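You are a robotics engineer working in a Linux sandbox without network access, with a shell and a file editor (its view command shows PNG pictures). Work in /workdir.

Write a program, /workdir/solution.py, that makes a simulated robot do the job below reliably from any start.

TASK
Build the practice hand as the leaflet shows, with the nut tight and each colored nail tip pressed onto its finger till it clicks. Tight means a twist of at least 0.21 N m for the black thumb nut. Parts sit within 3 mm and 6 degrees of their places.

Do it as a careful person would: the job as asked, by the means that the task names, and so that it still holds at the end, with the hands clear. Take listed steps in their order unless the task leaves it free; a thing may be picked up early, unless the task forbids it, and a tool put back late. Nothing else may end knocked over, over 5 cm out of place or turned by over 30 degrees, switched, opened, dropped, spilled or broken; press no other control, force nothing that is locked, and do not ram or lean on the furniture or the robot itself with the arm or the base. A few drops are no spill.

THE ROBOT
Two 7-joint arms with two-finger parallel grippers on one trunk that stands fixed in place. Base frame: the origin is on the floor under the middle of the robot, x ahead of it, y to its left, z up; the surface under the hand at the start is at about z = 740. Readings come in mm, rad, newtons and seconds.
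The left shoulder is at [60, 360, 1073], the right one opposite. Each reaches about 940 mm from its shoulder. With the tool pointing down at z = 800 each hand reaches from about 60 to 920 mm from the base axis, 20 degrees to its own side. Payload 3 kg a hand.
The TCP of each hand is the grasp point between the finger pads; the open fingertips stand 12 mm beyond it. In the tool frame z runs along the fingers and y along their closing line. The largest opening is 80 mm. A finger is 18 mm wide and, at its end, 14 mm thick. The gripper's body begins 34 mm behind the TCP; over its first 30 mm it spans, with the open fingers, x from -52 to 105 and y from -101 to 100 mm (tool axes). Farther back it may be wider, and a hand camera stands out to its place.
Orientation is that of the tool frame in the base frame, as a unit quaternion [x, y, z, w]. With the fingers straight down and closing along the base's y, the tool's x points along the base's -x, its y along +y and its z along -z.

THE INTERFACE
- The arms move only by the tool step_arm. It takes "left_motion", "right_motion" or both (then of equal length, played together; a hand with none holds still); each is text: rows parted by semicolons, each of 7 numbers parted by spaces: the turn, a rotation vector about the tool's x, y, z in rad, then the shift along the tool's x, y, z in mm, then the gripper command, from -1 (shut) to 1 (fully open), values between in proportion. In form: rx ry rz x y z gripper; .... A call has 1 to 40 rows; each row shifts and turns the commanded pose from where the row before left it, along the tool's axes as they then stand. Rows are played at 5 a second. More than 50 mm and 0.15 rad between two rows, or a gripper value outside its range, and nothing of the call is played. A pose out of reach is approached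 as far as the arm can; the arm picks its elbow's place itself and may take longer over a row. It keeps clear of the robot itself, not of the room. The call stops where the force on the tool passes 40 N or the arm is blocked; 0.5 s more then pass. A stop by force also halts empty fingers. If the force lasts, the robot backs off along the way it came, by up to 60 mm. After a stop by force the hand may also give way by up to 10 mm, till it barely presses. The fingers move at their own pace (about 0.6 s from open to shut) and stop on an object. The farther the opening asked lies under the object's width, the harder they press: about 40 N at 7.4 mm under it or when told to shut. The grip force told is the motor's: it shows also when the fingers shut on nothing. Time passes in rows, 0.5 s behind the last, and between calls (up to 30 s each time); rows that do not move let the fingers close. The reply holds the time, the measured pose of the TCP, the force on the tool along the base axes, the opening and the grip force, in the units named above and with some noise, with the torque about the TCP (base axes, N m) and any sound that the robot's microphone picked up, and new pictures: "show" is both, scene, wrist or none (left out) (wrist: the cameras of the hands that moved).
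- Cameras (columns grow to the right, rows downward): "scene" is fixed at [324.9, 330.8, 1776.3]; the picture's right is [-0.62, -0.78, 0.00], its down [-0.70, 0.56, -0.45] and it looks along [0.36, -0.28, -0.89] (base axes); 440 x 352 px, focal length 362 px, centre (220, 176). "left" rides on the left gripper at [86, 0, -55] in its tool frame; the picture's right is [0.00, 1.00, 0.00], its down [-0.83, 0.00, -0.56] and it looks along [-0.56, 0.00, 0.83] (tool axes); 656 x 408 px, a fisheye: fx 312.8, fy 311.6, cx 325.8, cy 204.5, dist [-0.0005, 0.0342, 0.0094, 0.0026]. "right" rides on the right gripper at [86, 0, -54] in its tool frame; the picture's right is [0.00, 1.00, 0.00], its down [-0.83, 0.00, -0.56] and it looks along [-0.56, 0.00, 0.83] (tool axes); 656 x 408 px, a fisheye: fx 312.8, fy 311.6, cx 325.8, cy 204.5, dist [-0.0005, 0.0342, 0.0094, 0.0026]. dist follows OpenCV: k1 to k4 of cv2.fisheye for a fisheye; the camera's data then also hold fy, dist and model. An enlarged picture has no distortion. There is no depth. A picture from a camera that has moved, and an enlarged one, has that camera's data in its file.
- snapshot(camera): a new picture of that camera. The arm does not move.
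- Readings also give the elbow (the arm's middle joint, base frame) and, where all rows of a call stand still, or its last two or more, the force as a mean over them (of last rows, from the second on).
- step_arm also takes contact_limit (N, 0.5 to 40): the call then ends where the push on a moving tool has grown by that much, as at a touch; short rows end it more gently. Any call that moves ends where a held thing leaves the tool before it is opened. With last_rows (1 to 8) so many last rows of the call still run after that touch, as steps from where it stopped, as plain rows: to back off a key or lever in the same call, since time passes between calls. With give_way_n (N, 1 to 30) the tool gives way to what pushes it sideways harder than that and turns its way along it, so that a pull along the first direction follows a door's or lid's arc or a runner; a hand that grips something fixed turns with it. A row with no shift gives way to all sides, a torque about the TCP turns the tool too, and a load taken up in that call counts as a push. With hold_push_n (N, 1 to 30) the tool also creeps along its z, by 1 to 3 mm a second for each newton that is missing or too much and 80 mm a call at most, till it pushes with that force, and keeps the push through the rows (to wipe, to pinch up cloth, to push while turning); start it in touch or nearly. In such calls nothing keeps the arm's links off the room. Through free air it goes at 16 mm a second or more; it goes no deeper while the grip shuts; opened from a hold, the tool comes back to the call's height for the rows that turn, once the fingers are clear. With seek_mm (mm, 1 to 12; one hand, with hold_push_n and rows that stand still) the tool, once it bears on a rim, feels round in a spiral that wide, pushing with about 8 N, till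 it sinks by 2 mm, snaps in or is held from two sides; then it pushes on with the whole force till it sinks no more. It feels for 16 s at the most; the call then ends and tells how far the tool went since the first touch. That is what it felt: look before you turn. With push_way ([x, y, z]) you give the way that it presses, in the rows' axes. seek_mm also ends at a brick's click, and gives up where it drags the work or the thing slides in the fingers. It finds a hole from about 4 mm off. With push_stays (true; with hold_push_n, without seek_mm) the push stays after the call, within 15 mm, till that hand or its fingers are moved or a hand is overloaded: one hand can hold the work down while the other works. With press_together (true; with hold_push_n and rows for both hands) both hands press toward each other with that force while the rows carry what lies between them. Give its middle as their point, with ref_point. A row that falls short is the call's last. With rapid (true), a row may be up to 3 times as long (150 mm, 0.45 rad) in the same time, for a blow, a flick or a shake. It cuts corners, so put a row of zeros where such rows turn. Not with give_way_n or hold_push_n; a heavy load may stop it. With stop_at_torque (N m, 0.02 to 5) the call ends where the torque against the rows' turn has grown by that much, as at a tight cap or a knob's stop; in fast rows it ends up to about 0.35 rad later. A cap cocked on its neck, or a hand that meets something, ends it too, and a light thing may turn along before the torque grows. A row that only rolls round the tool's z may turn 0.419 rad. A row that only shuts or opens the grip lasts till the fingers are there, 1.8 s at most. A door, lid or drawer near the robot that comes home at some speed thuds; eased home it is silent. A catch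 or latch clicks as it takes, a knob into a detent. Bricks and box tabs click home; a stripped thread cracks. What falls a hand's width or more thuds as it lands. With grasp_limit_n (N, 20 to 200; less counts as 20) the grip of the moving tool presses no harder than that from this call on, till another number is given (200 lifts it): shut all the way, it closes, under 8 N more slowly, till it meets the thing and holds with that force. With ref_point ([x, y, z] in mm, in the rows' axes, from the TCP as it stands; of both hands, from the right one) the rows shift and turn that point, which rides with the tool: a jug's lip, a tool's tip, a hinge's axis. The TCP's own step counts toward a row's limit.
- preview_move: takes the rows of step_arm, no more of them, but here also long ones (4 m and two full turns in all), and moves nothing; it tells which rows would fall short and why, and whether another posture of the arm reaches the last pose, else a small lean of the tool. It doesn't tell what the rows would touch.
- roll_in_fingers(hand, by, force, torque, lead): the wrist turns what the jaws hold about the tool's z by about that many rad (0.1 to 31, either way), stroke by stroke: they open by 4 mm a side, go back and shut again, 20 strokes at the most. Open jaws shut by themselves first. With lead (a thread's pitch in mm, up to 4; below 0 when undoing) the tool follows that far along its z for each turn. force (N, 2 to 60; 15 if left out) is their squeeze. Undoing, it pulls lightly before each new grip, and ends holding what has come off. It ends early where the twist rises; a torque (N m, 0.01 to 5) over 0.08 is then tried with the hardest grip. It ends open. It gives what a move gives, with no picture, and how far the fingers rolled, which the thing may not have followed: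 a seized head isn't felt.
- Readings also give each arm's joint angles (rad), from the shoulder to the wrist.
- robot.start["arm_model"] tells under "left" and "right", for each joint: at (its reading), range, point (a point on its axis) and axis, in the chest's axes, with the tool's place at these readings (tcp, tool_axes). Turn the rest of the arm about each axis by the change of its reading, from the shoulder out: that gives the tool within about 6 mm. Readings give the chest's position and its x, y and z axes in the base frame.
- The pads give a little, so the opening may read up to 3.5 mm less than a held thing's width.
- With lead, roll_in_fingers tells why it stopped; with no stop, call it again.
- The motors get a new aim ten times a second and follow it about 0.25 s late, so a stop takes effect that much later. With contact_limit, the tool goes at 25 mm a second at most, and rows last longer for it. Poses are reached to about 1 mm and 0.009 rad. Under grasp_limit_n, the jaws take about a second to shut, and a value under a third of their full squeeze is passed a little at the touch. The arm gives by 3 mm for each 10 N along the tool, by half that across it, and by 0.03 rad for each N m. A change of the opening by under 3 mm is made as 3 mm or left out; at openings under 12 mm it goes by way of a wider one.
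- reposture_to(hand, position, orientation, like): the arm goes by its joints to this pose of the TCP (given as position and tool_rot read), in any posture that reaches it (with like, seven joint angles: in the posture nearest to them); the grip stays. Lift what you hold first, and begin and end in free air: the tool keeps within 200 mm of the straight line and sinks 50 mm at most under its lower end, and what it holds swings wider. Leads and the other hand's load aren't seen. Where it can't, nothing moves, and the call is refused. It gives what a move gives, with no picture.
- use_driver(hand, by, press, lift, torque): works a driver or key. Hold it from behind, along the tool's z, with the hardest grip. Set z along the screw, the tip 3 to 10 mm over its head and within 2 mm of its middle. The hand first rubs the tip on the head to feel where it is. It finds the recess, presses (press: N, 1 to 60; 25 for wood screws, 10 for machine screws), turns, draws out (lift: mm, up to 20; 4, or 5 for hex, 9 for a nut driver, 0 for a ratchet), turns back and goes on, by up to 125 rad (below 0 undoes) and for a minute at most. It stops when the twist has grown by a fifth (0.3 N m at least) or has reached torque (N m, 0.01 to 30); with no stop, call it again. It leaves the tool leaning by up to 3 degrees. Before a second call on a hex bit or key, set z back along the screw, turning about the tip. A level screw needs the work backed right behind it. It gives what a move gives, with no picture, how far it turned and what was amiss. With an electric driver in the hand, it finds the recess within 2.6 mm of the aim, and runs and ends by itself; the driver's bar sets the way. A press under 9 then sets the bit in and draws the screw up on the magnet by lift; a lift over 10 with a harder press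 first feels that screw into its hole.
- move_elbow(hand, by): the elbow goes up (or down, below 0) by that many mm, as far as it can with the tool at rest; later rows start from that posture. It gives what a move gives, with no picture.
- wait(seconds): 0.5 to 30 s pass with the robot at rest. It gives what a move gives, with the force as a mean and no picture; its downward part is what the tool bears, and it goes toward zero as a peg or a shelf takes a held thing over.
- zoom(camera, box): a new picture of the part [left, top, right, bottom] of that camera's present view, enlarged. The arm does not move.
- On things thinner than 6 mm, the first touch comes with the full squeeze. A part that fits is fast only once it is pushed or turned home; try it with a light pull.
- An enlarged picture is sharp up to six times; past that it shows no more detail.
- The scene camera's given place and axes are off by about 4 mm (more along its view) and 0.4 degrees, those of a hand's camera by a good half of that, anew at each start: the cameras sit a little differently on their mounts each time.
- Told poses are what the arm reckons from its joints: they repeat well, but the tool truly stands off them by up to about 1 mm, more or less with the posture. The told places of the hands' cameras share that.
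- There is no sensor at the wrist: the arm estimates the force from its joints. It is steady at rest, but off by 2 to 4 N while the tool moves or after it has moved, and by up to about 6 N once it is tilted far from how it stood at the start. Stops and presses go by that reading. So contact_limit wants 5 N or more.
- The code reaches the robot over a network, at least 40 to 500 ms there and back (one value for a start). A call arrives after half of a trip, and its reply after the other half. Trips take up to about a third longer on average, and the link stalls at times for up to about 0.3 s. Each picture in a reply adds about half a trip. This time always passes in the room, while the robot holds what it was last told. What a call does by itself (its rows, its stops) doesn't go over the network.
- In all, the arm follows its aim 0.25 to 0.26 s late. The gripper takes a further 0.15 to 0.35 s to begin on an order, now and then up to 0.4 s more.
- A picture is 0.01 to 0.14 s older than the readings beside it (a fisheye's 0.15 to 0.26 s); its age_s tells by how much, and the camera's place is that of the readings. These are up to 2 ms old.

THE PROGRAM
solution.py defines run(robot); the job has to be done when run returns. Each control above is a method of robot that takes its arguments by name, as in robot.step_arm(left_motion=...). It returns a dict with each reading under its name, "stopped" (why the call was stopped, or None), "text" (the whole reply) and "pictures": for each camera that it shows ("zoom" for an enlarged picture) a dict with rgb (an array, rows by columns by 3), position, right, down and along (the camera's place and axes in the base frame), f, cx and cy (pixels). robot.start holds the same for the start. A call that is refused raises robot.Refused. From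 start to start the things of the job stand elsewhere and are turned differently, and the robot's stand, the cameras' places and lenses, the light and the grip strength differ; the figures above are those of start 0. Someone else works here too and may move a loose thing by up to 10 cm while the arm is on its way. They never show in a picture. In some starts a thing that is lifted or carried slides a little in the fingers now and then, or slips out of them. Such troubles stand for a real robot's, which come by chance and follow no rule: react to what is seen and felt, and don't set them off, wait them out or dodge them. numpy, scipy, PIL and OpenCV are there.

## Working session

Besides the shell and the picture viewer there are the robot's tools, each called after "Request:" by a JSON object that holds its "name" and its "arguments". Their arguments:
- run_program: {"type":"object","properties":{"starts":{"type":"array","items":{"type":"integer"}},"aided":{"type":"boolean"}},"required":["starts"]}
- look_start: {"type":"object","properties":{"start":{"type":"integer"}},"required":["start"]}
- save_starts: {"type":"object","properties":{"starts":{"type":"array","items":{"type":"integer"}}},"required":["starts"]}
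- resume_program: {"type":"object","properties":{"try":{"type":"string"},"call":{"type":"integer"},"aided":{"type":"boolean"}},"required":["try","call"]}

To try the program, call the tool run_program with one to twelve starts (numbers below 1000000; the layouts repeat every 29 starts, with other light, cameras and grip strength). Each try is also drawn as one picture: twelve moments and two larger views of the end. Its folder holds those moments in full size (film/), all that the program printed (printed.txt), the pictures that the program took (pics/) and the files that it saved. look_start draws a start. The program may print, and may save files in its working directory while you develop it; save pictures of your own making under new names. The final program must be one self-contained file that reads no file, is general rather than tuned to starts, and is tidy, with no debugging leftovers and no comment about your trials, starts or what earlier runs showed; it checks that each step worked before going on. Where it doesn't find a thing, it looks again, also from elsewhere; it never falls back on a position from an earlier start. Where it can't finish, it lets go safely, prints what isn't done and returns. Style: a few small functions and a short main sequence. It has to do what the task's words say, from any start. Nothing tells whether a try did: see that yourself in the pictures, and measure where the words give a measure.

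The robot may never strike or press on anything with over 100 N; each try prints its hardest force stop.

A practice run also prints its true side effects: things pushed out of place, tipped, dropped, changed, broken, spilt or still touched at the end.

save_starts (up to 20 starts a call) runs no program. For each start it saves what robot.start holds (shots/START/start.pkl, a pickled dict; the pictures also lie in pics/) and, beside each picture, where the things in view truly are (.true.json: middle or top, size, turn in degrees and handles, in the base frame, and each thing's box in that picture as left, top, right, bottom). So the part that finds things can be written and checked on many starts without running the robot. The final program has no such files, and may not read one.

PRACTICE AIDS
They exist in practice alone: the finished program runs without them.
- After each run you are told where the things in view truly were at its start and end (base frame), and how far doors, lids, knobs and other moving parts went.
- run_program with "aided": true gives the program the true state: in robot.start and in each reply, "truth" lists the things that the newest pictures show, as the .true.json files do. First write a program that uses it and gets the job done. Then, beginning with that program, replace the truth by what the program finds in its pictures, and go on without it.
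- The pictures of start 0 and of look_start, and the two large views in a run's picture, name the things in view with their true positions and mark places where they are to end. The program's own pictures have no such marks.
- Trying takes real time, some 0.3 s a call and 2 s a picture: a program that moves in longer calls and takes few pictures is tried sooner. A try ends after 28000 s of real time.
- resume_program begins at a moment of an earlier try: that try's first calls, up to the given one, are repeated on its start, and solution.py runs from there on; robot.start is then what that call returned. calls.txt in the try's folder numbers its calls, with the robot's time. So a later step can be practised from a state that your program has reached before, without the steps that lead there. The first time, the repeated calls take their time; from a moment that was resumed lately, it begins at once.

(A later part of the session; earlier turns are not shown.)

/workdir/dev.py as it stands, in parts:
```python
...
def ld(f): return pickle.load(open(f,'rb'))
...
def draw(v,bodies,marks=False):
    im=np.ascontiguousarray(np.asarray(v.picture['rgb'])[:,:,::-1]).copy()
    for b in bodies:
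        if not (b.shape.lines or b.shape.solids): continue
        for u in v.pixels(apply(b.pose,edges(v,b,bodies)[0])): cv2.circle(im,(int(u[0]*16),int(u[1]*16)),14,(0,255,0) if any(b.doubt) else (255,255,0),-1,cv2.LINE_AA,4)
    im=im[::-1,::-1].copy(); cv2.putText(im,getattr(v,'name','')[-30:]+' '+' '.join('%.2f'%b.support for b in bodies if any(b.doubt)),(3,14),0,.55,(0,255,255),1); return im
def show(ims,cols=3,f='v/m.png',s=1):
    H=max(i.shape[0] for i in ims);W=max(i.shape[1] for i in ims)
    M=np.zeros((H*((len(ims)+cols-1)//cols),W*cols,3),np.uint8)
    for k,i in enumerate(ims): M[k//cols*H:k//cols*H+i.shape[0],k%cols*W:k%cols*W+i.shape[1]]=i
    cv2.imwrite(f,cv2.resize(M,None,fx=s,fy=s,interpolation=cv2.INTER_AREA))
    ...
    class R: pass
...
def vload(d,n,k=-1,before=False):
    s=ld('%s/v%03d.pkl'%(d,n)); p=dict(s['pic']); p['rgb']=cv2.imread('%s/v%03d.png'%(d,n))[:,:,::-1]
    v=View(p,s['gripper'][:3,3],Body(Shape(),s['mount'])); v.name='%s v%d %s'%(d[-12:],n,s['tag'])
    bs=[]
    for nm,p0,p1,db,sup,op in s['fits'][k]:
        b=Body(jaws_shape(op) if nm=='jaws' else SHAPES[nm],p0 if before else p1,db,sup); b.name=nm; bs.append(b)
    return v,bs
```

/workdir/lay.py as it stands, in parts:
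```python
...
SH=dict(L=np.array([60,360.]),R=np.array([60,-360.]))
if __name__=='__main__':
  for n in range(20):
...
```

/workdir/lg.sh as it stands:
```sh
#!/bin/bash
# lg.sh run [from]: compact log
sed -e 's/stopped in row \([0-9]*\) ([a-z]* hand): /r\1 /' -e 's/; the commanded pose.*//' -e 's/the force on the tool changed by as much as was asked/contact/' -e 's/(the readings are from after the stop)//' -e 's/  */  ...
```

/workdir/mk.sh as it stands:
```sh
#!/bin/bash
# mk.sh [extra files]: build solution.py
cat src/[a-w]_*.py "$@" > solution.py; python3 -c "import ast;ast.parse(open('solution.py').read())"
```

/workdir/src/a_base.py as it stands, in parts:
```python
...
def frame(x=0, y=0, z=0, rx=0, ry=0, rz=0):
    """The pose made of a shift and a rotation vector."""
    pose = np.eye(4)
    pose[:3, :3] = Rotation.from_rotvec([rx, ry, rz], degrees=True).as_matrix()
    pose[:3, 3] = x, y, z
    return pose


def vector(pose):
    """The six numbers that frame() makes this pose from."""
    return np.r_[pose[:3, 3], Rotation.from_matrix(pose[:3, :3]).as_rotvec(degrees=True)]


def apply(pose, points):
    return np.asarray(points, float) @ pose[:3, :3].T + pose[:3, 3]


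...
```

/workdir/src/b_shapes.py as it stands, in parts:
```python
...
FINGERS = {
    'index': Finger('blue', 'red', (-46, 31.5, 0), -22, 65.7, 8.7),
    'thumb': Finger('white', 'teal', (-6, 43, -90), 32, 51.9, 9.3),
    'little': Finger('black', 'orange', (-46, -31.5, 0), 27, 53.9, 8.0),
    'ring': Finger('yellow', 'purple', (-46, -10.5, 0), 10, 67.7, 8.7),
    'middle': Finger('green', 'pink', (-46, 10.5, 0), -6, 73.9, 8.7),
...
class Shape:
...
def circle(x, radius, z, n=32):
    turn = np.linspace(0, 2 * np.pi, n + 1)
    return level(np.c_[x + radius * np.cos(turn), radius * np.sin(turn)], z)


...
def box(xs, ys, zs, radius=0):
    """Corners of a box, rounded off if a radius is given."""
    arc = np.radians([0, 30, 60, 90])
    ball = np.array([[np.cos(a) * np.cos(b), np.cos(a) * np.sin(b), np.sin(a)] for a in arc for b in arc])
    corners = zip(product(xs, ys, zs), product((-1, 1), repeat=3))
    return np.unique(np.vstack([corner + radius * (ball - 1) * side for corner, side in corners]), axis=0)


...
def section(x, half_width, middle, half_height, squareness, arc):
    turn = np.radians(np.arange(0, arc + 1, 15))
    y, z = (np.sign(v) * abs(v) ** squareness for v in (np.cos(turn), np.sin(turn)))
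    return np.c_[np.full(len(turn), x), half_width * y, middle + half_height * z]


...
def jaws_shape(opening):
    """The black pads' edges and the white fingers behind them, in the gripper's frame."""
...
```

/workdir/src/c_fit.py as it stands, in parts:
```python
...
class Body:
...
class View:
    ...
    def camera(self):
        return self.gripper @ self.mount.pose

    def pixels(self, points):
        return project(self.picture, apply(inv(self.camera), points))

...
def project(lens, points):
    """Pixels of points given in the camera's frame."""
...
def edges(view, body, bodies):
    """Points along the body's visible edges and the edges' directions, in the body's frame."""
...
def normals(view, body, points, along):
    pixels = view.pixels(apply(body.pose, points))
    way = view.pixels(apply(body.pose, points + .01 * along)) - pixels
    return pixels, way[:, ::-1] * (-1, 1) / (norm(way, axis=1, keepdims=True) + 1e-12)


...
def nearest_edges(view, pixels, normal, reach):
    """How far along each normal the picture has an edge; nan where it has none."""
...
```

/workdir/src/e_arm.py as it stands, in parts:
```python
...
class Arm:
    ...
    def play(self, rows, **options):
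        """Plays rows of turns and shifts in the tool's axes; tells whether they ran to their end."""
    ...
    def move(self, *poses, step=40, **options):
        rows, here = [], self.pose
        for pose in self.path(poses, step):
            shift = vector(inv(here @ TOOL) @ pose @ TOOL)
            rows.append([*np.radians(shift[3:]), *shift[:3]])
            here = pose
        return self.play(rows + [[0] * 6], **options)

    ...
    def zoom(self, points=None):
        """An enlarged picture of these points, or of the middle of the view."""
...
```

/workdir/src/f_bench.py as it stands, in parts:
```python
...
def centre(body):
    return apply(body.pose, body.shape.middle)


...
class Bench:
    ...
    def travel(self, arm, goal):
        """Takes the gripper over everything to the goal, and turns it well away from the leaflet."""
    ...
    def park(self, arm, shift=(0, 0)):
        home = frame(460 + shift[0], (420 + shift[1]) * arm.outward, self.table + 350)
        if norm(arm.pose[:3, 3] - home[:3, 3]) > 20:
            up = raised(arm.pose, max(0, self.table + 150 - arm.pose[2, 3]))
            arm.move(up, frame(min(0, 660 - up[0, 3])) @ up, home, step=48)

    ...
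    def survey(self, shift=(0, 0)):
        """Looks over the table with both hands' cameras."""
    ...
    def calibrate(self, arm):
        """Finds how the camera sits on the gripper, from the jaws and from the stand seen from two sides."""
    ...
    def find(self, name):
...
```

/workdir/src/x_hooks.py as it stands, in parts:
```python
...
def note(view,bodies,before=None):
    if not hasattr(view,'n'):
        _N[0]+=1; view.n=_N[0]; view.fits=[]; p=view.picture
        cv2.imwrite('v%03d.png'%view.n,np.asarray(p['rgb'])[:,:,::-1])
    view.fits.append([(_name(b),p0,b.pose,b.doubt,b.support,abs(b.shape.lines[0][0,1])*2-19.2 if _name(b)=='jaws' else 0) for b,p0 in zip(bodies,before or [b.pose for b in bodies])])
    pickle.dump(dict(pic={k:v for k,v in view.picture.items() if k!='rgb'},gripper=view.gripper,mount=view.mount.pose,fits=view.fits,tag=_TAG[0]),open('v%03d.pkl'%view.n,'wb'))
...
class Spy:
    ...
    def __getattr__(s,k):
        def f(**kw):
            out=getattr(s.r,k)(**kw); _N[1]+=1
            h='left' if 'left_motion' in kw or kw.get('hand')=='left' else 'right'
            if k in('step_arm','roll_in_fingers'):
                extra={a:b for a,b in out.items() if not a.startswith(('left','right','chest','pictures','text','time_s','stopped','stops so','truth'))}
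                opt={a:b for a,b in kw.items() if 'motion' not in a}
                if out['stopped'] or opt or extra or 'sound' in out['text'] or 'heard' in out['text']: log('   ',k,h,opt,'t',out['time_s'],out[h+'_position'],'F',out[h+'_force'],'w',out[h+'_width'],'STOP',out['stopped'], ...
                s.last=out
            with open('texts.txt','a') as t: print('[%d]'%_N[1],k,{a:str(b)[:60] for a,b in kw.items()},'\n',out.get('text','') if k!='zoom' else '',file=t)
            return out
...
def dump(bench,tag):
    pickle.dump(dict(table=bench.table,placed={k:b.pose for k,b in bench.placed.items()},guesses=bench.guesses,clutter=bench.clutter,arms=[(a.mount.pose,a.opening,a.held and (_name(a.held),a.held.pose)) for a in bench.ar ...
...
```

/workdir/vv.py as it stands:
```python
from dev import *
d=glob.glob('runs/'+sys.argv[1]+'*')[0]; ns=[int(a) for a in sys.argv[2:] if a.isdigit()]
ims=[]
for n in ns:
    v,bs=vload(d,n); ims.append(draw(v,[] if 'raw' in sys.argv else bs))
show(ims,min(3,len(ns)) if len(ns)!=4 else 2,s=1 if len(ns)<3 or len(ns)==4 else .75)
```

```bash
cd /workdir && ./lg.sh 017_start5 | grep -v "cl9.*None" | awk '/STATE cover/{f=1} f' | grep -v "^stops so\|^$\|^chest\|^right_\|^left_" | cut -c1-260 | head -75; echo; ./lg.sh 017_start5 | grep "LOST\|slid" | cut -c1-110 | head -24
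```

```text
[167] STATE cover
[170] best v44 nut of 1 at [483.48 181.22 740.21 -0. 0. 175.09] sup 0.81
[172] fit v45 nut moved [ 0.12 -0.21 0.17 -0. 0. -0.11] at [483.37 181.43 740.37 -0. -0. 174.99] sup 0.85
[176] nut held left [ -0.57 -0. -15.42 0.72 0.03 179.8 ] 30.7
[178] best v46 nut of 7 at [689.63 -41.45 831.89 0.16 0.13 147.4 ] sup 0.75
[178] fit v46 stand moved [0.38 0.06 0.15 0.02 0.05 0.02] at [691.02 -40.99 762. -0.1 -0.13 0.23] sup 0.93
[178] measure nut slid [ 0.15 0.02 -0.48 0.02 0.24 -0.01] sup 0.75 0.93 base [0.38 0.06 0.15 0.02 0.05 0.02]
[180] circled [ 0.82 -0.2 10.58 -0.19 0.32 -0.07] [-2.8, -0.1, 0.2]
[181] left cl7 t 438.0 [691.2, -41.0, 816.5] F [0.1, 1.5, 1.4] w 30.3 STOP r3 contact
[181] lower nut 0.7 left [ 0.11 0.1 7.59 -0.19 0.32 -0.07] held [ -0.48 0.02 -15.9 1.1 0. 179.79]
[182] best v47 nut of 7 at [689.77 -40.12 801.19 1.34 -0.33 147.4 ] sup 0.82
[182] fit v47 stand moved [0.33 0.1 0.05 0.11 0.08 0.2 ] at [691.35 -40.9 762.05 0.01 -0.04 0.43] sup 1.00
[182] measure nut slid [-1.1 -0.02 0.6 0.05 0.89 -0. ] sup 0.82 1.00 base [0.33 0.1 0.05 0.11 0.08 0.2 ]
[182] off [ -1.54 0.8 8.14 1.38 -0.3 146.96]
[183] roll_in_fingers left {'hand': 'left', 'by': 25, 'force': 15, 'torque': 0.3, 'lead': 1.25} t 507.0 [691.0, -41.0, 813.0] F [-0.4, 1.5, -2.0] w 47.7 STOP None {'fingers rolled': 19.373, 'strokes': 7}
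[183] 0.05, 0.13, 0.07]
fingers rolled: 19.373
strokes: 7
[184] roll_in_fingers left {'hand': 'left', 'by': 25, 'force': 15, 'torque': 0.3, 'lead': 1.25} t 571.4 [691.0, -40.4, 809.8] F [-1.2, 0.4, -2.5] w 47.7 STOP None {'fingers rolled': 15.708, 'strokes': 6}
[184] .04, 0.13, -0.07]
fingers rolled: 15.708
strokes: 6
[185] roll_in_fingers left {'hand': 'left', 'by': 25, 'force': 15, 'torque': 0.3, 'lead': 1.25} t 597.8 [691.1, -40.7, 809.3] F [-0.4, -0.4, -0.8] w 47.7 STOP the twist at the wrist rose to the torque asked for {'fingers
[185] right_joint angles: [-2.402, 0.658, 2.358, 2.463, -0.471, 1.215, 0.248]
fingers rolled: 2.356
strokes: 3
stopped: the twist at the wrist rose to the torque asked for
[190] fit v48 nut moved [-0.3 0.12 0.17 0.1 -0.11 0.03] at [691.03 -40.79 793.22 0.11 -0.15 0.46] sup 0.91
[190] nut OFF [-0.3 0.12 0.17 0.1 -0.11 0.03] 0.9083820662768031
[190] STATE nut
[193] best v49 red of 12 at [795.32 301.46 757.98 0. 0. 1.94] sup 0.98
[195] fit v50 red moved [ 0.61 0.08 -0.97 -0. 0. -1.29] at [795.93 301.56 757.01 0. 0. 0.64] sup 0.93
[199] red held left [ 2.96 0.05 -13.18 0.23 -0.12 0.07] 13.7
[201] best v51 red of 7 at [586.51 11.26 807.65 0.27 -2.73 -21.09] sup 1.00
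[201] fit v51 index moved [-1.1 2.43 -1.74 -0. -0. -2.14] at [644.95 -8.16 765.49 0.5 0.01 -23.35] sup 0.89
[201] measure red slid [-1.61 -0.12 0.59 -0.02 -2.85 -0.04] sup 1.00 0.89 base [-1.1 2.43 -1.74 -0. -0. -2.14]
[203] circled [-0.42 -0.77 3.06 0. 0.15 -0.31] [1.7, 0.4, 0.4]
[204] left cl7 t 640.6 [586.5, 17.3, 792.3] F [0.0, -1.1, -0.3] w 13.7 STOP r4 contact
[204] lower red 0.7 left [ 0.16 0.32 1.68 0.03 0.04 -0.31] held [ 2. -0.07 -12.43 0.21 -2.96 0.04]
[205] best v52 red of 7 at [586.15 17.59 781.09 1.02 2.04 -23.32] sup 1.00
[205] fit v52 index moved [-0.15 -0.95 0.78 -0. -0. -0.98] at [644.44 -8.98 766.26 0.5 0.01 -24.33] sup 1.00
[205] measure red slid [-1.38 0.11 1.28 0.03 2.06 0.11] sup 1.00 1.00 base [-0.15 -0.95 0.78 -0. -0. -0.98]
[205] off [-1.39 0.32 2.2 0.09 2.08 1. ]
[206] left {'hold_push_n': 10} t 644.9 [586.9, 16.7, 791.7] F [-3.1, 1.9, 11.0] w 13.7 STOP None {}
[206] 0.0, 1.0]]
[207] left {'hold_push_n': 16} t 648.1 [586.3, 16.8, 790.8] F [-6.1, 4.3, 17.4] w 13.7 STOP None {'heard': 'snap'}
[207] 05, 0.0001, 1.0]]
heard: snap
[208] left {'hold_push_n': 22} t 651.3 [586.3, 16.6, 790.7] F [-9.2, 4.4, 21.9] w 13.7 STOP None {}
[208] 06, 0.0001, 1.0]]
[209] left {'hold_push_n': 29} t 653.1 [586.8, 16.5, 789.5] F [-2.9, 0.5, 4.4] w 13.7 STOP r5 the force on the tool passed its limit at 40 N 
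[209] 0.0, 1.0]]
r5 the force on the tool passed its limit at 40 N 
[210] best v53 red of 7 at [587.25 16.46 778.76 -0.18 -3.32 -23.08] sup 0.96
[210] fit v53 index moved [ 0.22 0.12 0.15 -0. -0. 0.28] at [644.69 -8.96 766.41 0.49 0.01 -24.05] sup 1.00
[210] measure red slid [-0.22 0.04 0.45 -0. -5.17 0.19] sup 0.96 1.00 base [ 0.22 0.12 0.15 -0. -0. 0.28]
[215] fit v54 red moved [-1.53 -0.59 1.74 -0.47 -1.5 0.92] at [585.76 16.55 780.78 -0.28 -1.37 -23.14] sup 1.00
[215] red OFF [-1.53 -0.59 1.74 -0.47 -1.5 0.92] 1.0
[215] STATE red
[218] best v55 teal of 12 at [795.88 166.77 757.74 -0. 0. -0.71] sup 0.95
[220] fit v56 teal moved [ 1.2 -0.37 -0.85 0. 0. 1.44] at [797.07 166.38 756.89 -0. 0. 0.73] sup 0.91
[224] teal held left [ 2.63 -0.12 -13.12 -0.46 0.23 -0.3 ] 13.7
[226] best v57 teal of 7 at [659.5 45.28 808.29 -1.29 -0.39 -59.74] sup 0.96
[226] fit v57 thumb moved [-0.9 -0.64 -0.82 0.01 -0. 2.34] at [683.41 1.68 765.06 -0.15 0.45 -57.49] sup 1.00
[226] measure teal slid [-1.26 0.19 1.56 -0.22 -0.99 -0.17] sup 0.96 1.00 base [-0.9 -0.64 -0.82 0.01 -0. 2.34]
[228] circled [ 0.19 -0.17 3.15 -0.13 0.22 -0.11] [1.2, -1.2, -1.1]
[229] left cl7 t 691.6 [656.6, 43.5, 791.5] F [1.5, -1.3, 1.4] w 13.7 STOP r3 contact
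[229] lower teal 0.7 left [ 0.49 -0.11 2.15 -0.13 0.22 -0.11] held [ 1.59 0.01 -11.51 -0.67 -0.76 -0.48]
[230] best v58 teal of 7 at [656.81 43.28 780.76 -0.09 1.07 -57.55] sup 1.00
[230] fit v58 thumb moved [ 1.08 0.88 0.67 0. -0. -0.04] at [684.74 1.24 765.72 -0.15 0.45 -57.53] sup 0.00
[230] measure teal slid [-0.99 0.03 0.79 -0.13 0.32 -0.16] sup 1.00 0.00 base [ 1.08 0.88 0.67 0. -0. -0.04]
[230] off [-1.65 -1.09 2.27 -0.23 0.55 -0.02]
[231] left {'hold_push_n': 10} t 696.0 [657.2, 43.3, 790.9] F [0.5, -0.3, 9.9] w 13.7 STOP None {}
[231] 0.0, 1.0]]
[232] left {'hold_push_n': 16} t 699.3 [657.6, 43.9, 789.8] F [-1.2, 3.0, 14.3] w 13.7 STOP None {'heard': 'snap'}

[24] measure palm slid [ 9.7 0.14 0.42 -0.33 0.03 0.34] sup 0.97 0.92 base [-0.22 0.07 -0.09 -0.13 -0.05 0.01]
[28] measure palm slid [-0.03 0.03 0.03 0. 0.05 -0.02] sup 0.92 0.84 base [-0.08 -0.02 -0.12 0.02 -0.17 0.03]
[45] measure index slid [-0.48 -0.06 0.06 0.06 0.62 -0.17] sup 0.93 0.98 base [ 0.21 1.08 -0.96 0.03 0.02 -0.1
[49] measure index slid [ 0.28 -0.01 -0.13 -0.14 -0.27 0.11] sup 0.64 0.99 base [-0.36 0.6 0.15 -0.02 0.03 0.2
[65] measure thumb slid [ 0.23 -0.01 -0.03 0.09 0.39 -0.13] sup 0.94 0.99 base [ 0.79 -0. -0.2 0.03 0.02 0.47]
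[69] measure thumb slid [ 0.41 -0.02 -0.27 0.12 -0.29 -0.09] sup 0.72 0.86 base [-0.62 -0.11 -0.02 -0.01 -0.01
[86] measure little slid [ 0.48 -0.02 -0.18 -0.01 0.73 -0.21] sup 0.91 0.96 base [ 0.37 0.02 0.76 0.05 0.02 -0
[90] measure little slid [-1.22 -0.02 0.84 0.15 0.37 -0.08] sup 0.58 0.98 base [ 0.06 -0.37 0.01 0.08 -0.01 -0
[105] LOST it slipped out of the jaws
[116] measure ring slid [-0.62 -0.02 -0.33 0.01 0.16 -0.47] sup 0.93 0.98 base [-0.37 0.39 -0.1 0.08 0.01 -0.0
[120] measure ring slid [ 0.09 -0.03 0.01 0.09 -0.12 -0.07] sup 0.84 0.99 base [ 0.07 -0.04 0.1 0.01 0.01 -0.3
[137] measure middle slid [0.24 0.05 0.36 0.12 0.63 0.29] sup 0.98 0.97 base [-0.03 0.21 -0.35 0.01 -0.01 0.24
[141] measure middle slid [ 0.08 0.02 -0.1 -0.11 -0.16 -0.04] sup 0.80 0.98 base [-0.27 -0.13 0.13 -0.01 -0.01
[158] measure cover slid [-0.13 0.09 0.74 0.35 1.31 -0.16] sup 0.86 0.98 base [ 0.41 -1.47 0.58 -0.26 0.07 -0.
[162] measure cover slid [ 0.14 0.01 0.12 0. 0.4 -0.01] sup 0.65 0.94 base [-0.4 -0.29 -0.14 0. -0.09 0.02]
[178] measure nut slid [ 0.15 0.02 -0.48 0.02 0.24 -0.01] sup 0.75 0.93 base [0.38 0.06 0.15 0.02 0.05 0.02]
[182] measure nut slid [-1.1 -0.02 0.6 0.05 0.89 -0. ] sup 0.82 1.00 base [0.33 0.1 0.05 0.11 0.08 0.2 ]
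[201] measure red slid [-1.61 -0.12 0.59 -0.02 -2.85 -0.04] sup 1.00 0.89 base [-1.1 2.43 -1.74 -0. -0. -2.14]
[205] measure red slid [-1.38 0.11 1.28 0.03 2.06 0.11] sup 1.00 1.00 base [-0.15 -0.95 0.78 -0. -0. -0.98]
[210] measure red slid [-0.22 0.04 0.45 -0. -5.17 0.19] sup 0.96 1.00 base [ 0.22 0.12 0.15 -0. -0. 0.28]
[226] measure teal slid [-1.26 0.19 1.56 -0.22 -0.99 -0.17] sup 0.96 1.00 base [-0.9 -0.64 -0.82 0.01 -0. 2.34
[230] measure teal slid [-0.99 0.03 0.79 -0.13 0.32 -0.16] sup 1.00 0.00 base [ 1.08 0.88 0.67 0. -0. -0.04]
[235] measure teal slid [-0.62 -0.12 0.97 0.07 -0.5 0.17] sup 1.00 0.00 base [ 0.85 0.58 -0.09 -0. 0.01 -0.21]
[251] measure orange slid [-1.8 0.08 1.4 0.06 -1.07 -0.04] sup 1.00 0.94 base [-0.73 -0.1 -0.1 -0. 0. 1.2 ]
```

```bash
cd /workdir && ./lg.sh 017_start5 | awk '/STATE purple/{f=1} f' | grep -v "cl9.*None" | grep -v "^stops so\|^$\|^chest\|^right_\|^left_" | cut -c1-200 | head -30; ./lg.sh 017_start5 | grep "snap'"; echo; ./lg.sh 017_start3 | tail -8;  python3 vv.py 017_start5 50 51 52 54 57 58
```

```text
[290] STATE purple
[293] best v73 pink of 12 at [795.89 211.38 758.1 0. -0. 1.81] sup 0.93
[295] fit v74 pink moved [-2.08 -0.41 1.96 -0. -0. -1.13] at [793.82 210.9 760.06 0. -0. 0.68] sup 1.00
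[299] pink held left [ 2.87 -0.1 -13.33 -0.35 -0.23 -0.35] 13.3
[300] left {} t 841.9 [586.5, -8.4, 817.2] F [-0.1, 1.3, -0.3] w 0.0 STOP r17 the held thing left the tool
[300] LOST it slipped out of the jaws
[304] best v75 pink of 12 at [591.89 30.52 757.88 -0. 0. -60.92] sup 0.52
[319] best v76 pink of 12 at [593.79 33.24 758.25 -0. -0. -37.5 ] sup 0.74
[319] EXC Traceback (most recent call last):
 File "solution.py", line 997, in run
 arm=pick(bench,name); log(name,'held',arm.side,vector(arm.held.pose),arm.read('width'))
 File "solution.py", line 853, in pick
 raise Failed('no way to take it')
<run_path>.Failed: no way to take it
[207] left {'hold_push_n': 16} t 648.1 [586.3, 16.8, 790.8] F [-6.1, 4.3, 17.4] w 13.7 STOP None {'heard': 'snap'}
[232] left {'hold_push_n': 16} t 699.3 [657.6, 43.9, 789.8] F [-1.2, 3.0, 14.3] w 13.7 STOP None {'heard': 'snap'}
[257] left {'hold_push_n': 16} t 755.5 [599.5, -101.3, 790.6] F [-6.7, 0.0, 15.7] w 13.7 STOP None {'heard': 'snap'}
[281] left {'hold_push_n': 10} t 804.6 [580.9, -65.7, 790.0] F [-4.4, 1.9, 10.3] w 13.7 STOP None {'heard': 'snap'}

[118] best v33 ring of 1 at [ 683.05 -106.35 740.38 -0. -0. 82.39] sup 0.97
[118] EXC Traceback (most recent call last):
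 File "solution.py", line 997, in run
 arm=pick(bench,name); log(name,'held',arm.side,vector(arm.held.pose),arm.read('width'))
 File "solution.py", line 853, in pick
 raise Failed('no way to take it')
<run_path>.Failed: no way to take it
```

View /workdir/v/m.png

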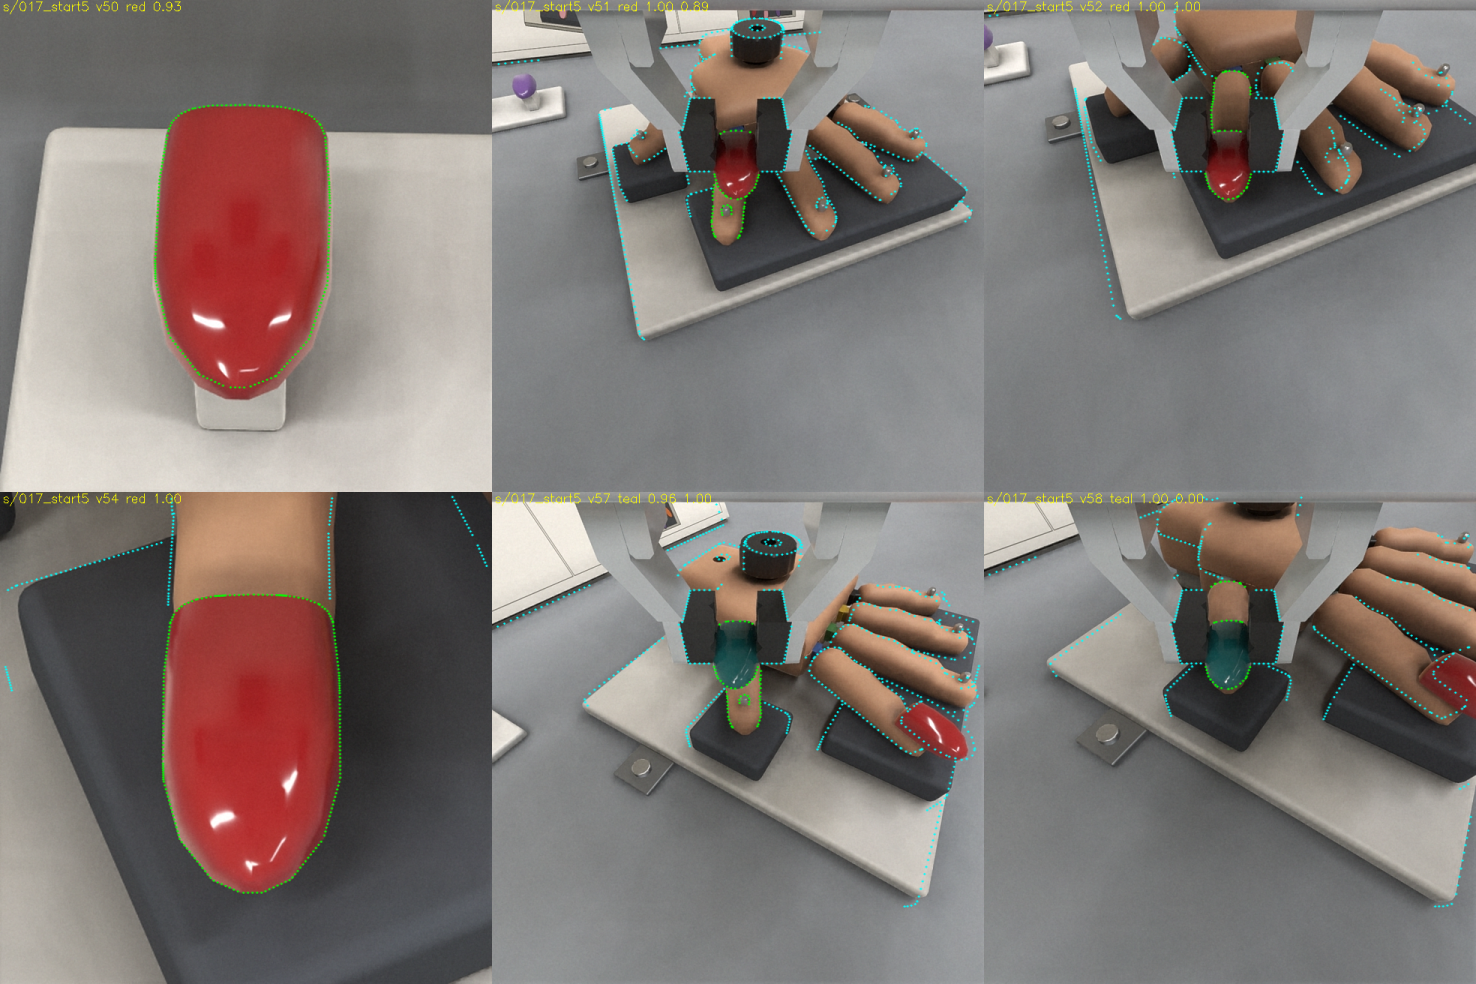

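```bash
cd /workdir
cp src/y_exp.py src/y_full.py; cat > src/y_exp.py <<'E'
def run(robot):
    robot=Spy(robot); bench=Bench(robot); L,R=bench.arms
    bench.survey()
    for arm in bench.arms[::-1]: bench.calibrate(arm)
    dump(bench,'cal')
    for name,arm,yaws in (('teal',L,(0,50,85,-50,-100,-140,-180)),('middle',R,(0,-60,60,120,180))):
        part=bench.find(name); _TAG[0]=name
        c=centre(part) if name=='teal' else apply(part.pose,(FINGERS[name].peg,0,12))
        for yaw in yaws:
            for dx,dz,ry in ((0,28,0),(60,35,0),(-25,28,-15)):
                arm.opening=80
                bench.travel(arm,frame(*c,rz=yaw)@frame(dx,0,dz,ry=ry))
                v=arm.zoom(c+box((-14,14),(-14,14),(-5,5))); note(v,[Body(part.shape,part.pose)])
    bench.park(R); bench.park(L)
    for k,pose in enumerate((frame(620,-60,1000,ry=-80),frame(620,-60,1000,ry=-80)@frame(rz=90),frame(620,-60,1000,ry=-80)@frame(rz=-90))):
        R.move(frame(560,-200,1000),pose) if k==0 else R.play([[0,0,np.radians(-90 if k==1 else 180)/24,0,0,0]]*24+[[0]*6])
        p=robot.start['pictures']['scene']; A=np.column_stack([p[a] for a in('right','down','along')]); u=project(p,((apply(R.pose,(0,0,90))-p['position'])@A)[None])[0]
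        z=robot.zoom(camera='scene',box=[u[0]-75,u[1]-75,u[0]+75,u[1]+75])['pictures']['zoom']
        pickle.dump(dict(z,grip=R.pose),open('grip%d.pkl'%k,'wb'))
E
./mk.sh src/x_hooks.py src/y_exp.py
```

```text
(no output)
```

Request:
{"name": "run_program", "arguments": {"starts": [3]}}

```text
start 3: the program ran to its end; ended at 167 s after 99 calls; force stops 0; side effects: none; picture: runs/018_start3/film.png
truly, at the start (base frame, mm): practice hand palm middle [434.0, 287.0, 749.0], turned -8.0 degrees; practice hand cover middle [417.0, 431.0, 746.0], turned 174.0 degrees; practice thumb middle [561.0, -388.0, 749.0], turned 10.0 degrees; practice index finger middle [714.0, -257.0, 749.0], turned 102.0 degrees; practice middle finger middle [469.0, -241.0, 749.0], turned 21.0 degrees; practice ring finger middle [681.0, -133.0, 749.0], turned -8.0 degrees; practice little finger middle [572.0, -232.0, 749.0], turned -7.0 degrees; black thumb nut middle [849.0, 386.0, 748.0], turned 91.0 degrees; teal nail tip middle [675.0, 337.0, 762.0], turned -84.0 degrees; red nail tip middle [662.0, 471.0, 762.0], turned -84.0 degrees; pink nail tip middle [671.0, 381.0, 762.0], turned -84.0 degrees; purple nail tip middle [680.0, 292.0, 762.0], turned -84.0 degrees; orange nail tip middle [666.0, 426.0, 762.0], turned -84.0 degrees; nail tip holder middle [673.0, 382.0, 751.0], turned -84.0 degrees
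truly, at the end (base frame, mm): practice hand palm middle [434.0, 287.0, 749.0], turned -8.0 degrees; practice hand cover middle [417.0, 431.0, 746.0], turned 174.0 degrees; practice thumb middle [561.0, -388.0, 749.0], turned 10.0 degrees; practice index finger middle [714.0, -257.0, 749.0], turned 102.0 degrees; practice ring finger middle [681.0, -133.0, 749.0], turned -8.0 degrees; black thumb nut middle [849.0, 386.0, 748.0], turned 91.0 degrees; teal nail tip middle [675.0, 337.0, 762.0], turned -84.0 degrees; red nail tip middle [662.0, 471.0, 762.0], turned -84.0 degrees; pink nail tip middle [671.0, 381.0, 762.0], turned -84.0 degrees; purple nail tip middle [680.0, 292.0, 762.0], turned -84.0 degrees; orange nail tip middle [666.0, 426.0, 762.0], turned -84.0 degrees; leaflet middle [920.0, -59.0, 873.0], turned -92.0 degrees; nail tip holder middle [673.0, 382.0, 751.0], turned -84.0 degrees
```

```bash
cd /workdir && ./lg.sh 018 | tail -5; cat > t8.py <<'E'
from dev import *
ims=[]
for k in range(3):
    z=ld('runs/018_start3/grip%d.pkl'%k); im=np.ascontiguousarray(z['rgb'][:,:,::-1]); im=cv2.resize(im,(660,660)); s=660/z['rgb'].shape[0]
    A=np.column_stack([z[a] for a in('right','down','along')])
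    def px(P): return project(z,(apply(z['grip'],P)-z['position'])@A)*s
    for lo,hi in [((-32,-101,34),(32,101,100)),((-105,-25,34),(-30,25,100)),((-50,-50,100),(50,50,260))]:
        C=np.array(list(product(*zip(lo,hi))),float); U=px(C)
        for i in range(8):
            for j in range(i):
                if (C[i]!=C[j]).sum()==1: cv2.line(im,tuple(U[i].astype(int)),tuple(U[j].astype(int)),(0,255,0),1,cv2.LINE_AA)
    cv2.circle(im,tuple(px([(0,0,0)])[0].astype(int)),3,(0,0,255),-1); ims.append(im)
show(ims,3,s=.8)
E
python3 t8.py
```

```text
[13] fit v6 jaws moved [-0.15 -0. 0.08 0. 0. -0. ] at [ 601.47 70.33 882.38 0.12 0.22 -120.05] sup 0.93
[13] fit v6 stand moved [-0.43 0.14 -0.25 -0. -0. 0.01] at [640.93 60.05 762.21 -0. 0.01 0.04] sup 0.99
[13] STATE cal
[16] best v7 teal of 12 at [681.25 337.67 758.2 -0. -0. 4.78] sup 0.83
[62] best v29 middle of 1 at [ 458.03 -213.53 740.18 -0. -0. 110.65] sup 0.96
```

View /workdir/v/m.png

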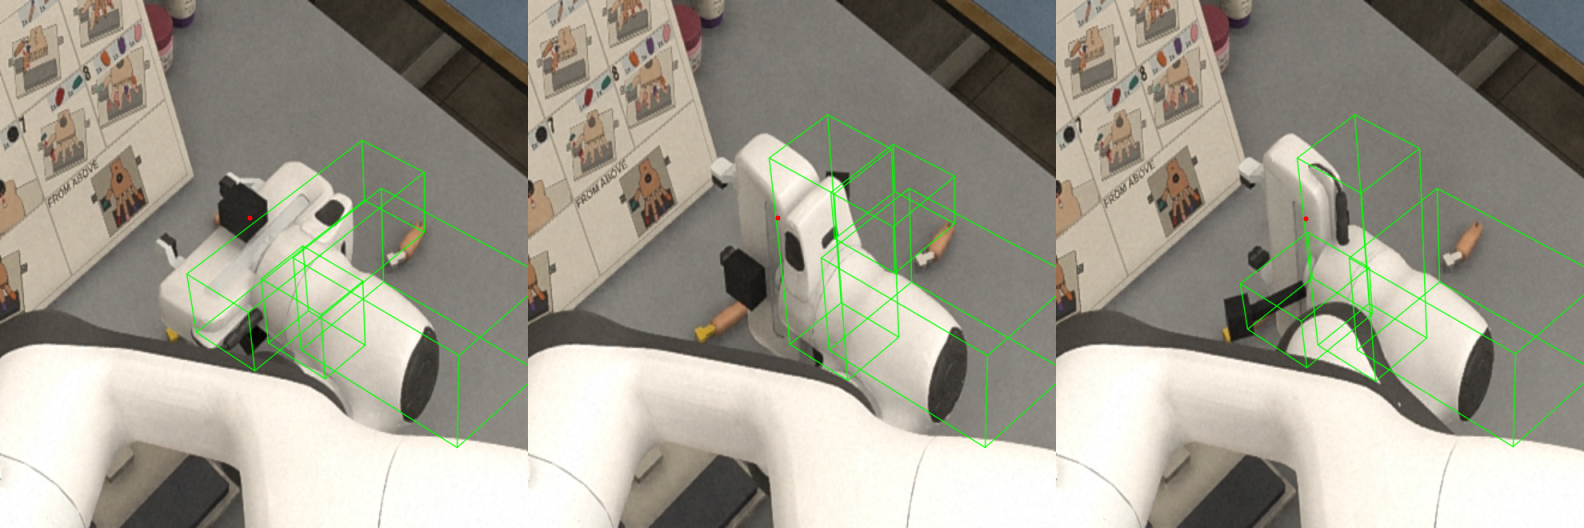

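```bash
cd /workdir && sed -i 's/im=cv2.resize(im,(660,660)); s=660\/z\[.rgb.\].shape\[0\]/print(im.shape,z["cx"],z["cy"],z["f"],vector(z["grip"])); s=660\/im.shape[1]; im=cv2.resize(im,None,fx=s,fy=s)/' t8.py && python3 t8.py
```

```text
(352, 440, 3) 114.2 327.4 1071.5 [ 618.2   -59.1  1000.3     0.    -80.1     0.12]
(352, 440, 3) 114.6 327.6 1071.5 [ 618.8   -58.8  1000.3   -61.96  -62.1    73.81]
(352, 440, 3) 114.4 327.6 1071.5 [ 618.4   -58.8  1000.     61.87  -61.6   -73.7 ]
```

View /workdir/v/m.png

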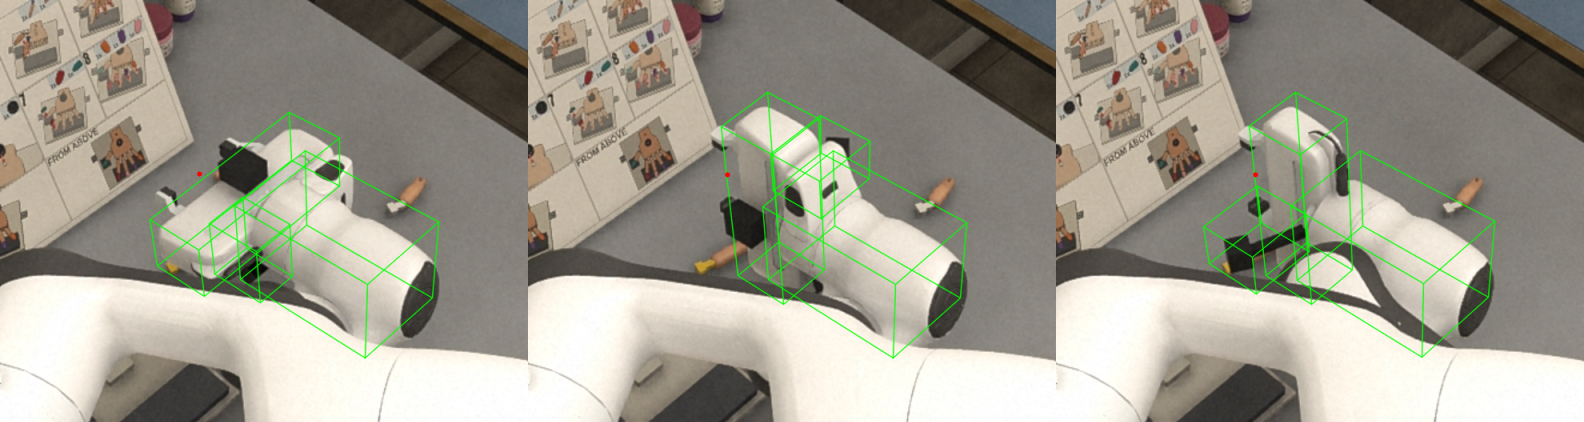

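```bash
cd /workdir && python3 - <<'E'
from dev import *
ims=[]
for n in (8,9,11,13,14,16,20,22,23,26,27,28, 30,32,33,35,39,41):
    v,bs=vload('runs/018_start3',n); ims.append(draw(v,bs))
show(ims,6,s=.42)
E
```

```text
(no output)
```

View /workdir/v/m.png

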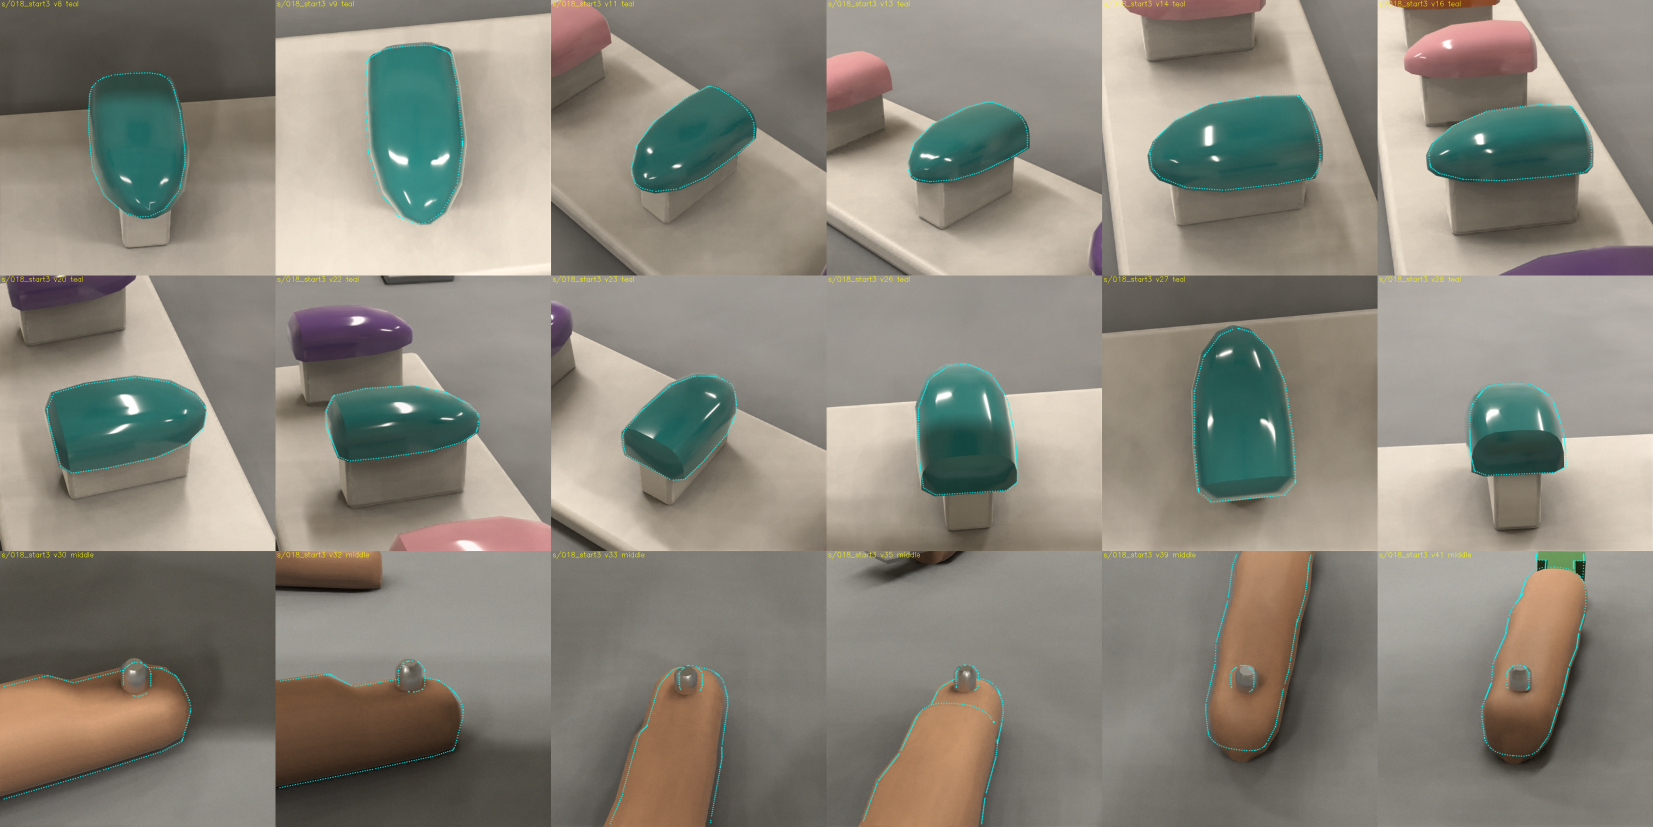

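```bash
cd /workdir && cat > fit2.py <<'E'
from dev import *
from scipy.optimize import least_squares
def fit_shape(make,p0,sig,views,pose0,vd=(.4,.4,.4),iters=4,reach=(10,6,4,4),fixpose=(1,1,1,.01,.01,2)):
    """make(p)->Shape of solids; silhouettes matched by support function"""
    p=np.array(p0,float); n=len(p); x=np.r_[p,np.zeros(6),np.zeros(3*len(views))]
    for it in range(iters):
        S=make(x[:n]); data=[]
        for k,v in enumerate(views):
            b=Body(S,frame(*x[n+6+3*k:n+9+3*k])@pose0@frame(*x[n:n+6]),(1,)*6); j=Body(jaws_shape(80),v.gripper)
            pts,al=edges(v,b,[b,j]); px,nm=normals(v,b,pts,al); o=nearest_edges(v,px,nm,reach[it]); ok=np.isfinite(o)
            own=np.array([(pts@h.equations[:,:3].T+h.equations[:,3]).max(1) for h in S.hulls[:len(S.solids)]]); onl=abs(own).min(0)<.02; own=abs(own).argmin(0); ok&=onl
            cen=np.array([v.pixels(apply(b.pose,s)).mean(0) for s in S.solids]); sg=np.sign(((px-cen[own])*nm).sum(1))
            mm=norm(b.pose[:3,3]-v.camera[:3,3])/v.picture['f']
            data.append(((px+nm*o[:,None])[ok],(nm*sg[:,None])[ok],own[ok],mm))
        def res(x):
            sol=make(x[:n],True); R=[]
            for k,(v,(px,nm,own,mm)) in enumerate(zip(views,data)):
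                T=frame(*x[n+6+3*k:n+9+3*k])@pose0@frame(*x[n:n+6]); r=np.zeros(len(px))
                for i,s in enumerate(sol):
                    m=own==i
                    if m.any(): r[m]=(nm[m]@v.pixels(apply(T,s)).T).max(1)-(nm[m]*px[m]).sum(1)
                r=r*mm/.15; R.append(np.sign(r)*np.sqrt(np.log1p(r*r))*.5)
            return np.r_[np.concatenate(R),(x[:n]-p)/sig,x[n:n+6]/fixpose,x[n+6:]/np.tile(vd,len(views))]
        r=least_squares(res,x,max_nfev=12,diff_step=None,x_scale=1.); x=r.x; print(it,r.cost.round(1),x[:n],x[n:n+6],flush=True)
    return x[:n],[frame(*x[n+6+3*k:n+9+3*k])@pose0@frame(*x[n:n+6]) for k in range(len(views))]
if __name__=='__main__':
    V=[vload('runs/018_start3',n) for n in range(8,29)]
    st=[(7.4, 5.6, 5), (5.8, 7.5, 7.1), (0, 7.9, 7.7), (-8.8, 7.7, 7.3), (-14.7, 6.1, 5.6), (-18.5, 3.3, 3.5),(-19.7, .9, 2.1)]
    def make(p,raw=False):
        s=[np.vstack([section(x,w,0,t,p[-1],180) for x,w,t in p[:-1].reshape(-1,3)])]
        return s if raw else Shape(solids=s)
    sig=np.r_[np.tile([1,1,1],7),.2]; sig[0]=.02
    p,P=fit_shape(make,np.r_[np.ravel(st),.64],sig,[v for v,_ in V],V[0][1][0].pose)
    print(p[:-1].reshape(-1,3).round(2).tolist(),p[-1],vector(P[0]))
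    show([draw(V[k][0],[Body(make(p),P[k],(1,)*6)]) for k in (0,1,6,8,15,18,19,20)],4,s=.55)
E
time python3 fit2.py
```

```text
0 181.9 [  7.4    5.3    5.27   5.93   7.47   7.09  -0.23   7.83   7.75  -9.41   7.6    7.33 -15.34   5.95   5.62 -19.     3.09   3.6  -20.23   0.83   2.24   0.6 ] [ 0.09 -0.32 -0.07 -0.    0.    0.79]
1 104.9 [  7.4    5.35   5.22   5.89   7.51   7.11   0.06   7.83   7.75  -8.94   7.68   7.37 -15.34   6.04   5.65 -19.12   3.15   3.61 -20.34   0.71   2.14   0.6 ] [ 0.18 -0.31 -0.09 -0.   -0.    0.91]
2 83.9 [  7.4    5.41   5.19   5.89   7.52   7.11   0.08   7.84   7.62  -8.9    7.72   7.4  -15.15   6.16   5.75 -18.96   3.32   3.73 -20.35   0.81   2.21   0.61] [ 0.19 -0.31 -0.09 -0.   -0.    0.95]
3 82.5 [  7.4    5.45   5.16   5.87   7.52   7.13   0.04   7.84   7.66  -8.87   7.74   7.43 -15.29   6.08   5.68 -19.13   3.15   3.6  -20.36   0.72   2.13   0.6 ] [ 0.2  -0.31 -0.08 -0.   -0.    0.97]
[[7.4, 5.45, 5.16], [5.87, 7.52, 7.13], [0.04, 7.84, 7.66], [-8.87, 7.74, 7.43], [-15.29, 6.08, 5.68], [-19.13, 3.15, 3.6], [-20.36, 0.72, 2.13]] 0.6011930259999624 [681.31 337.34 758.31  -0.    -0.     5.76]
real	0m8.583s
user	0m12.845s
sys	0m0.250s
```

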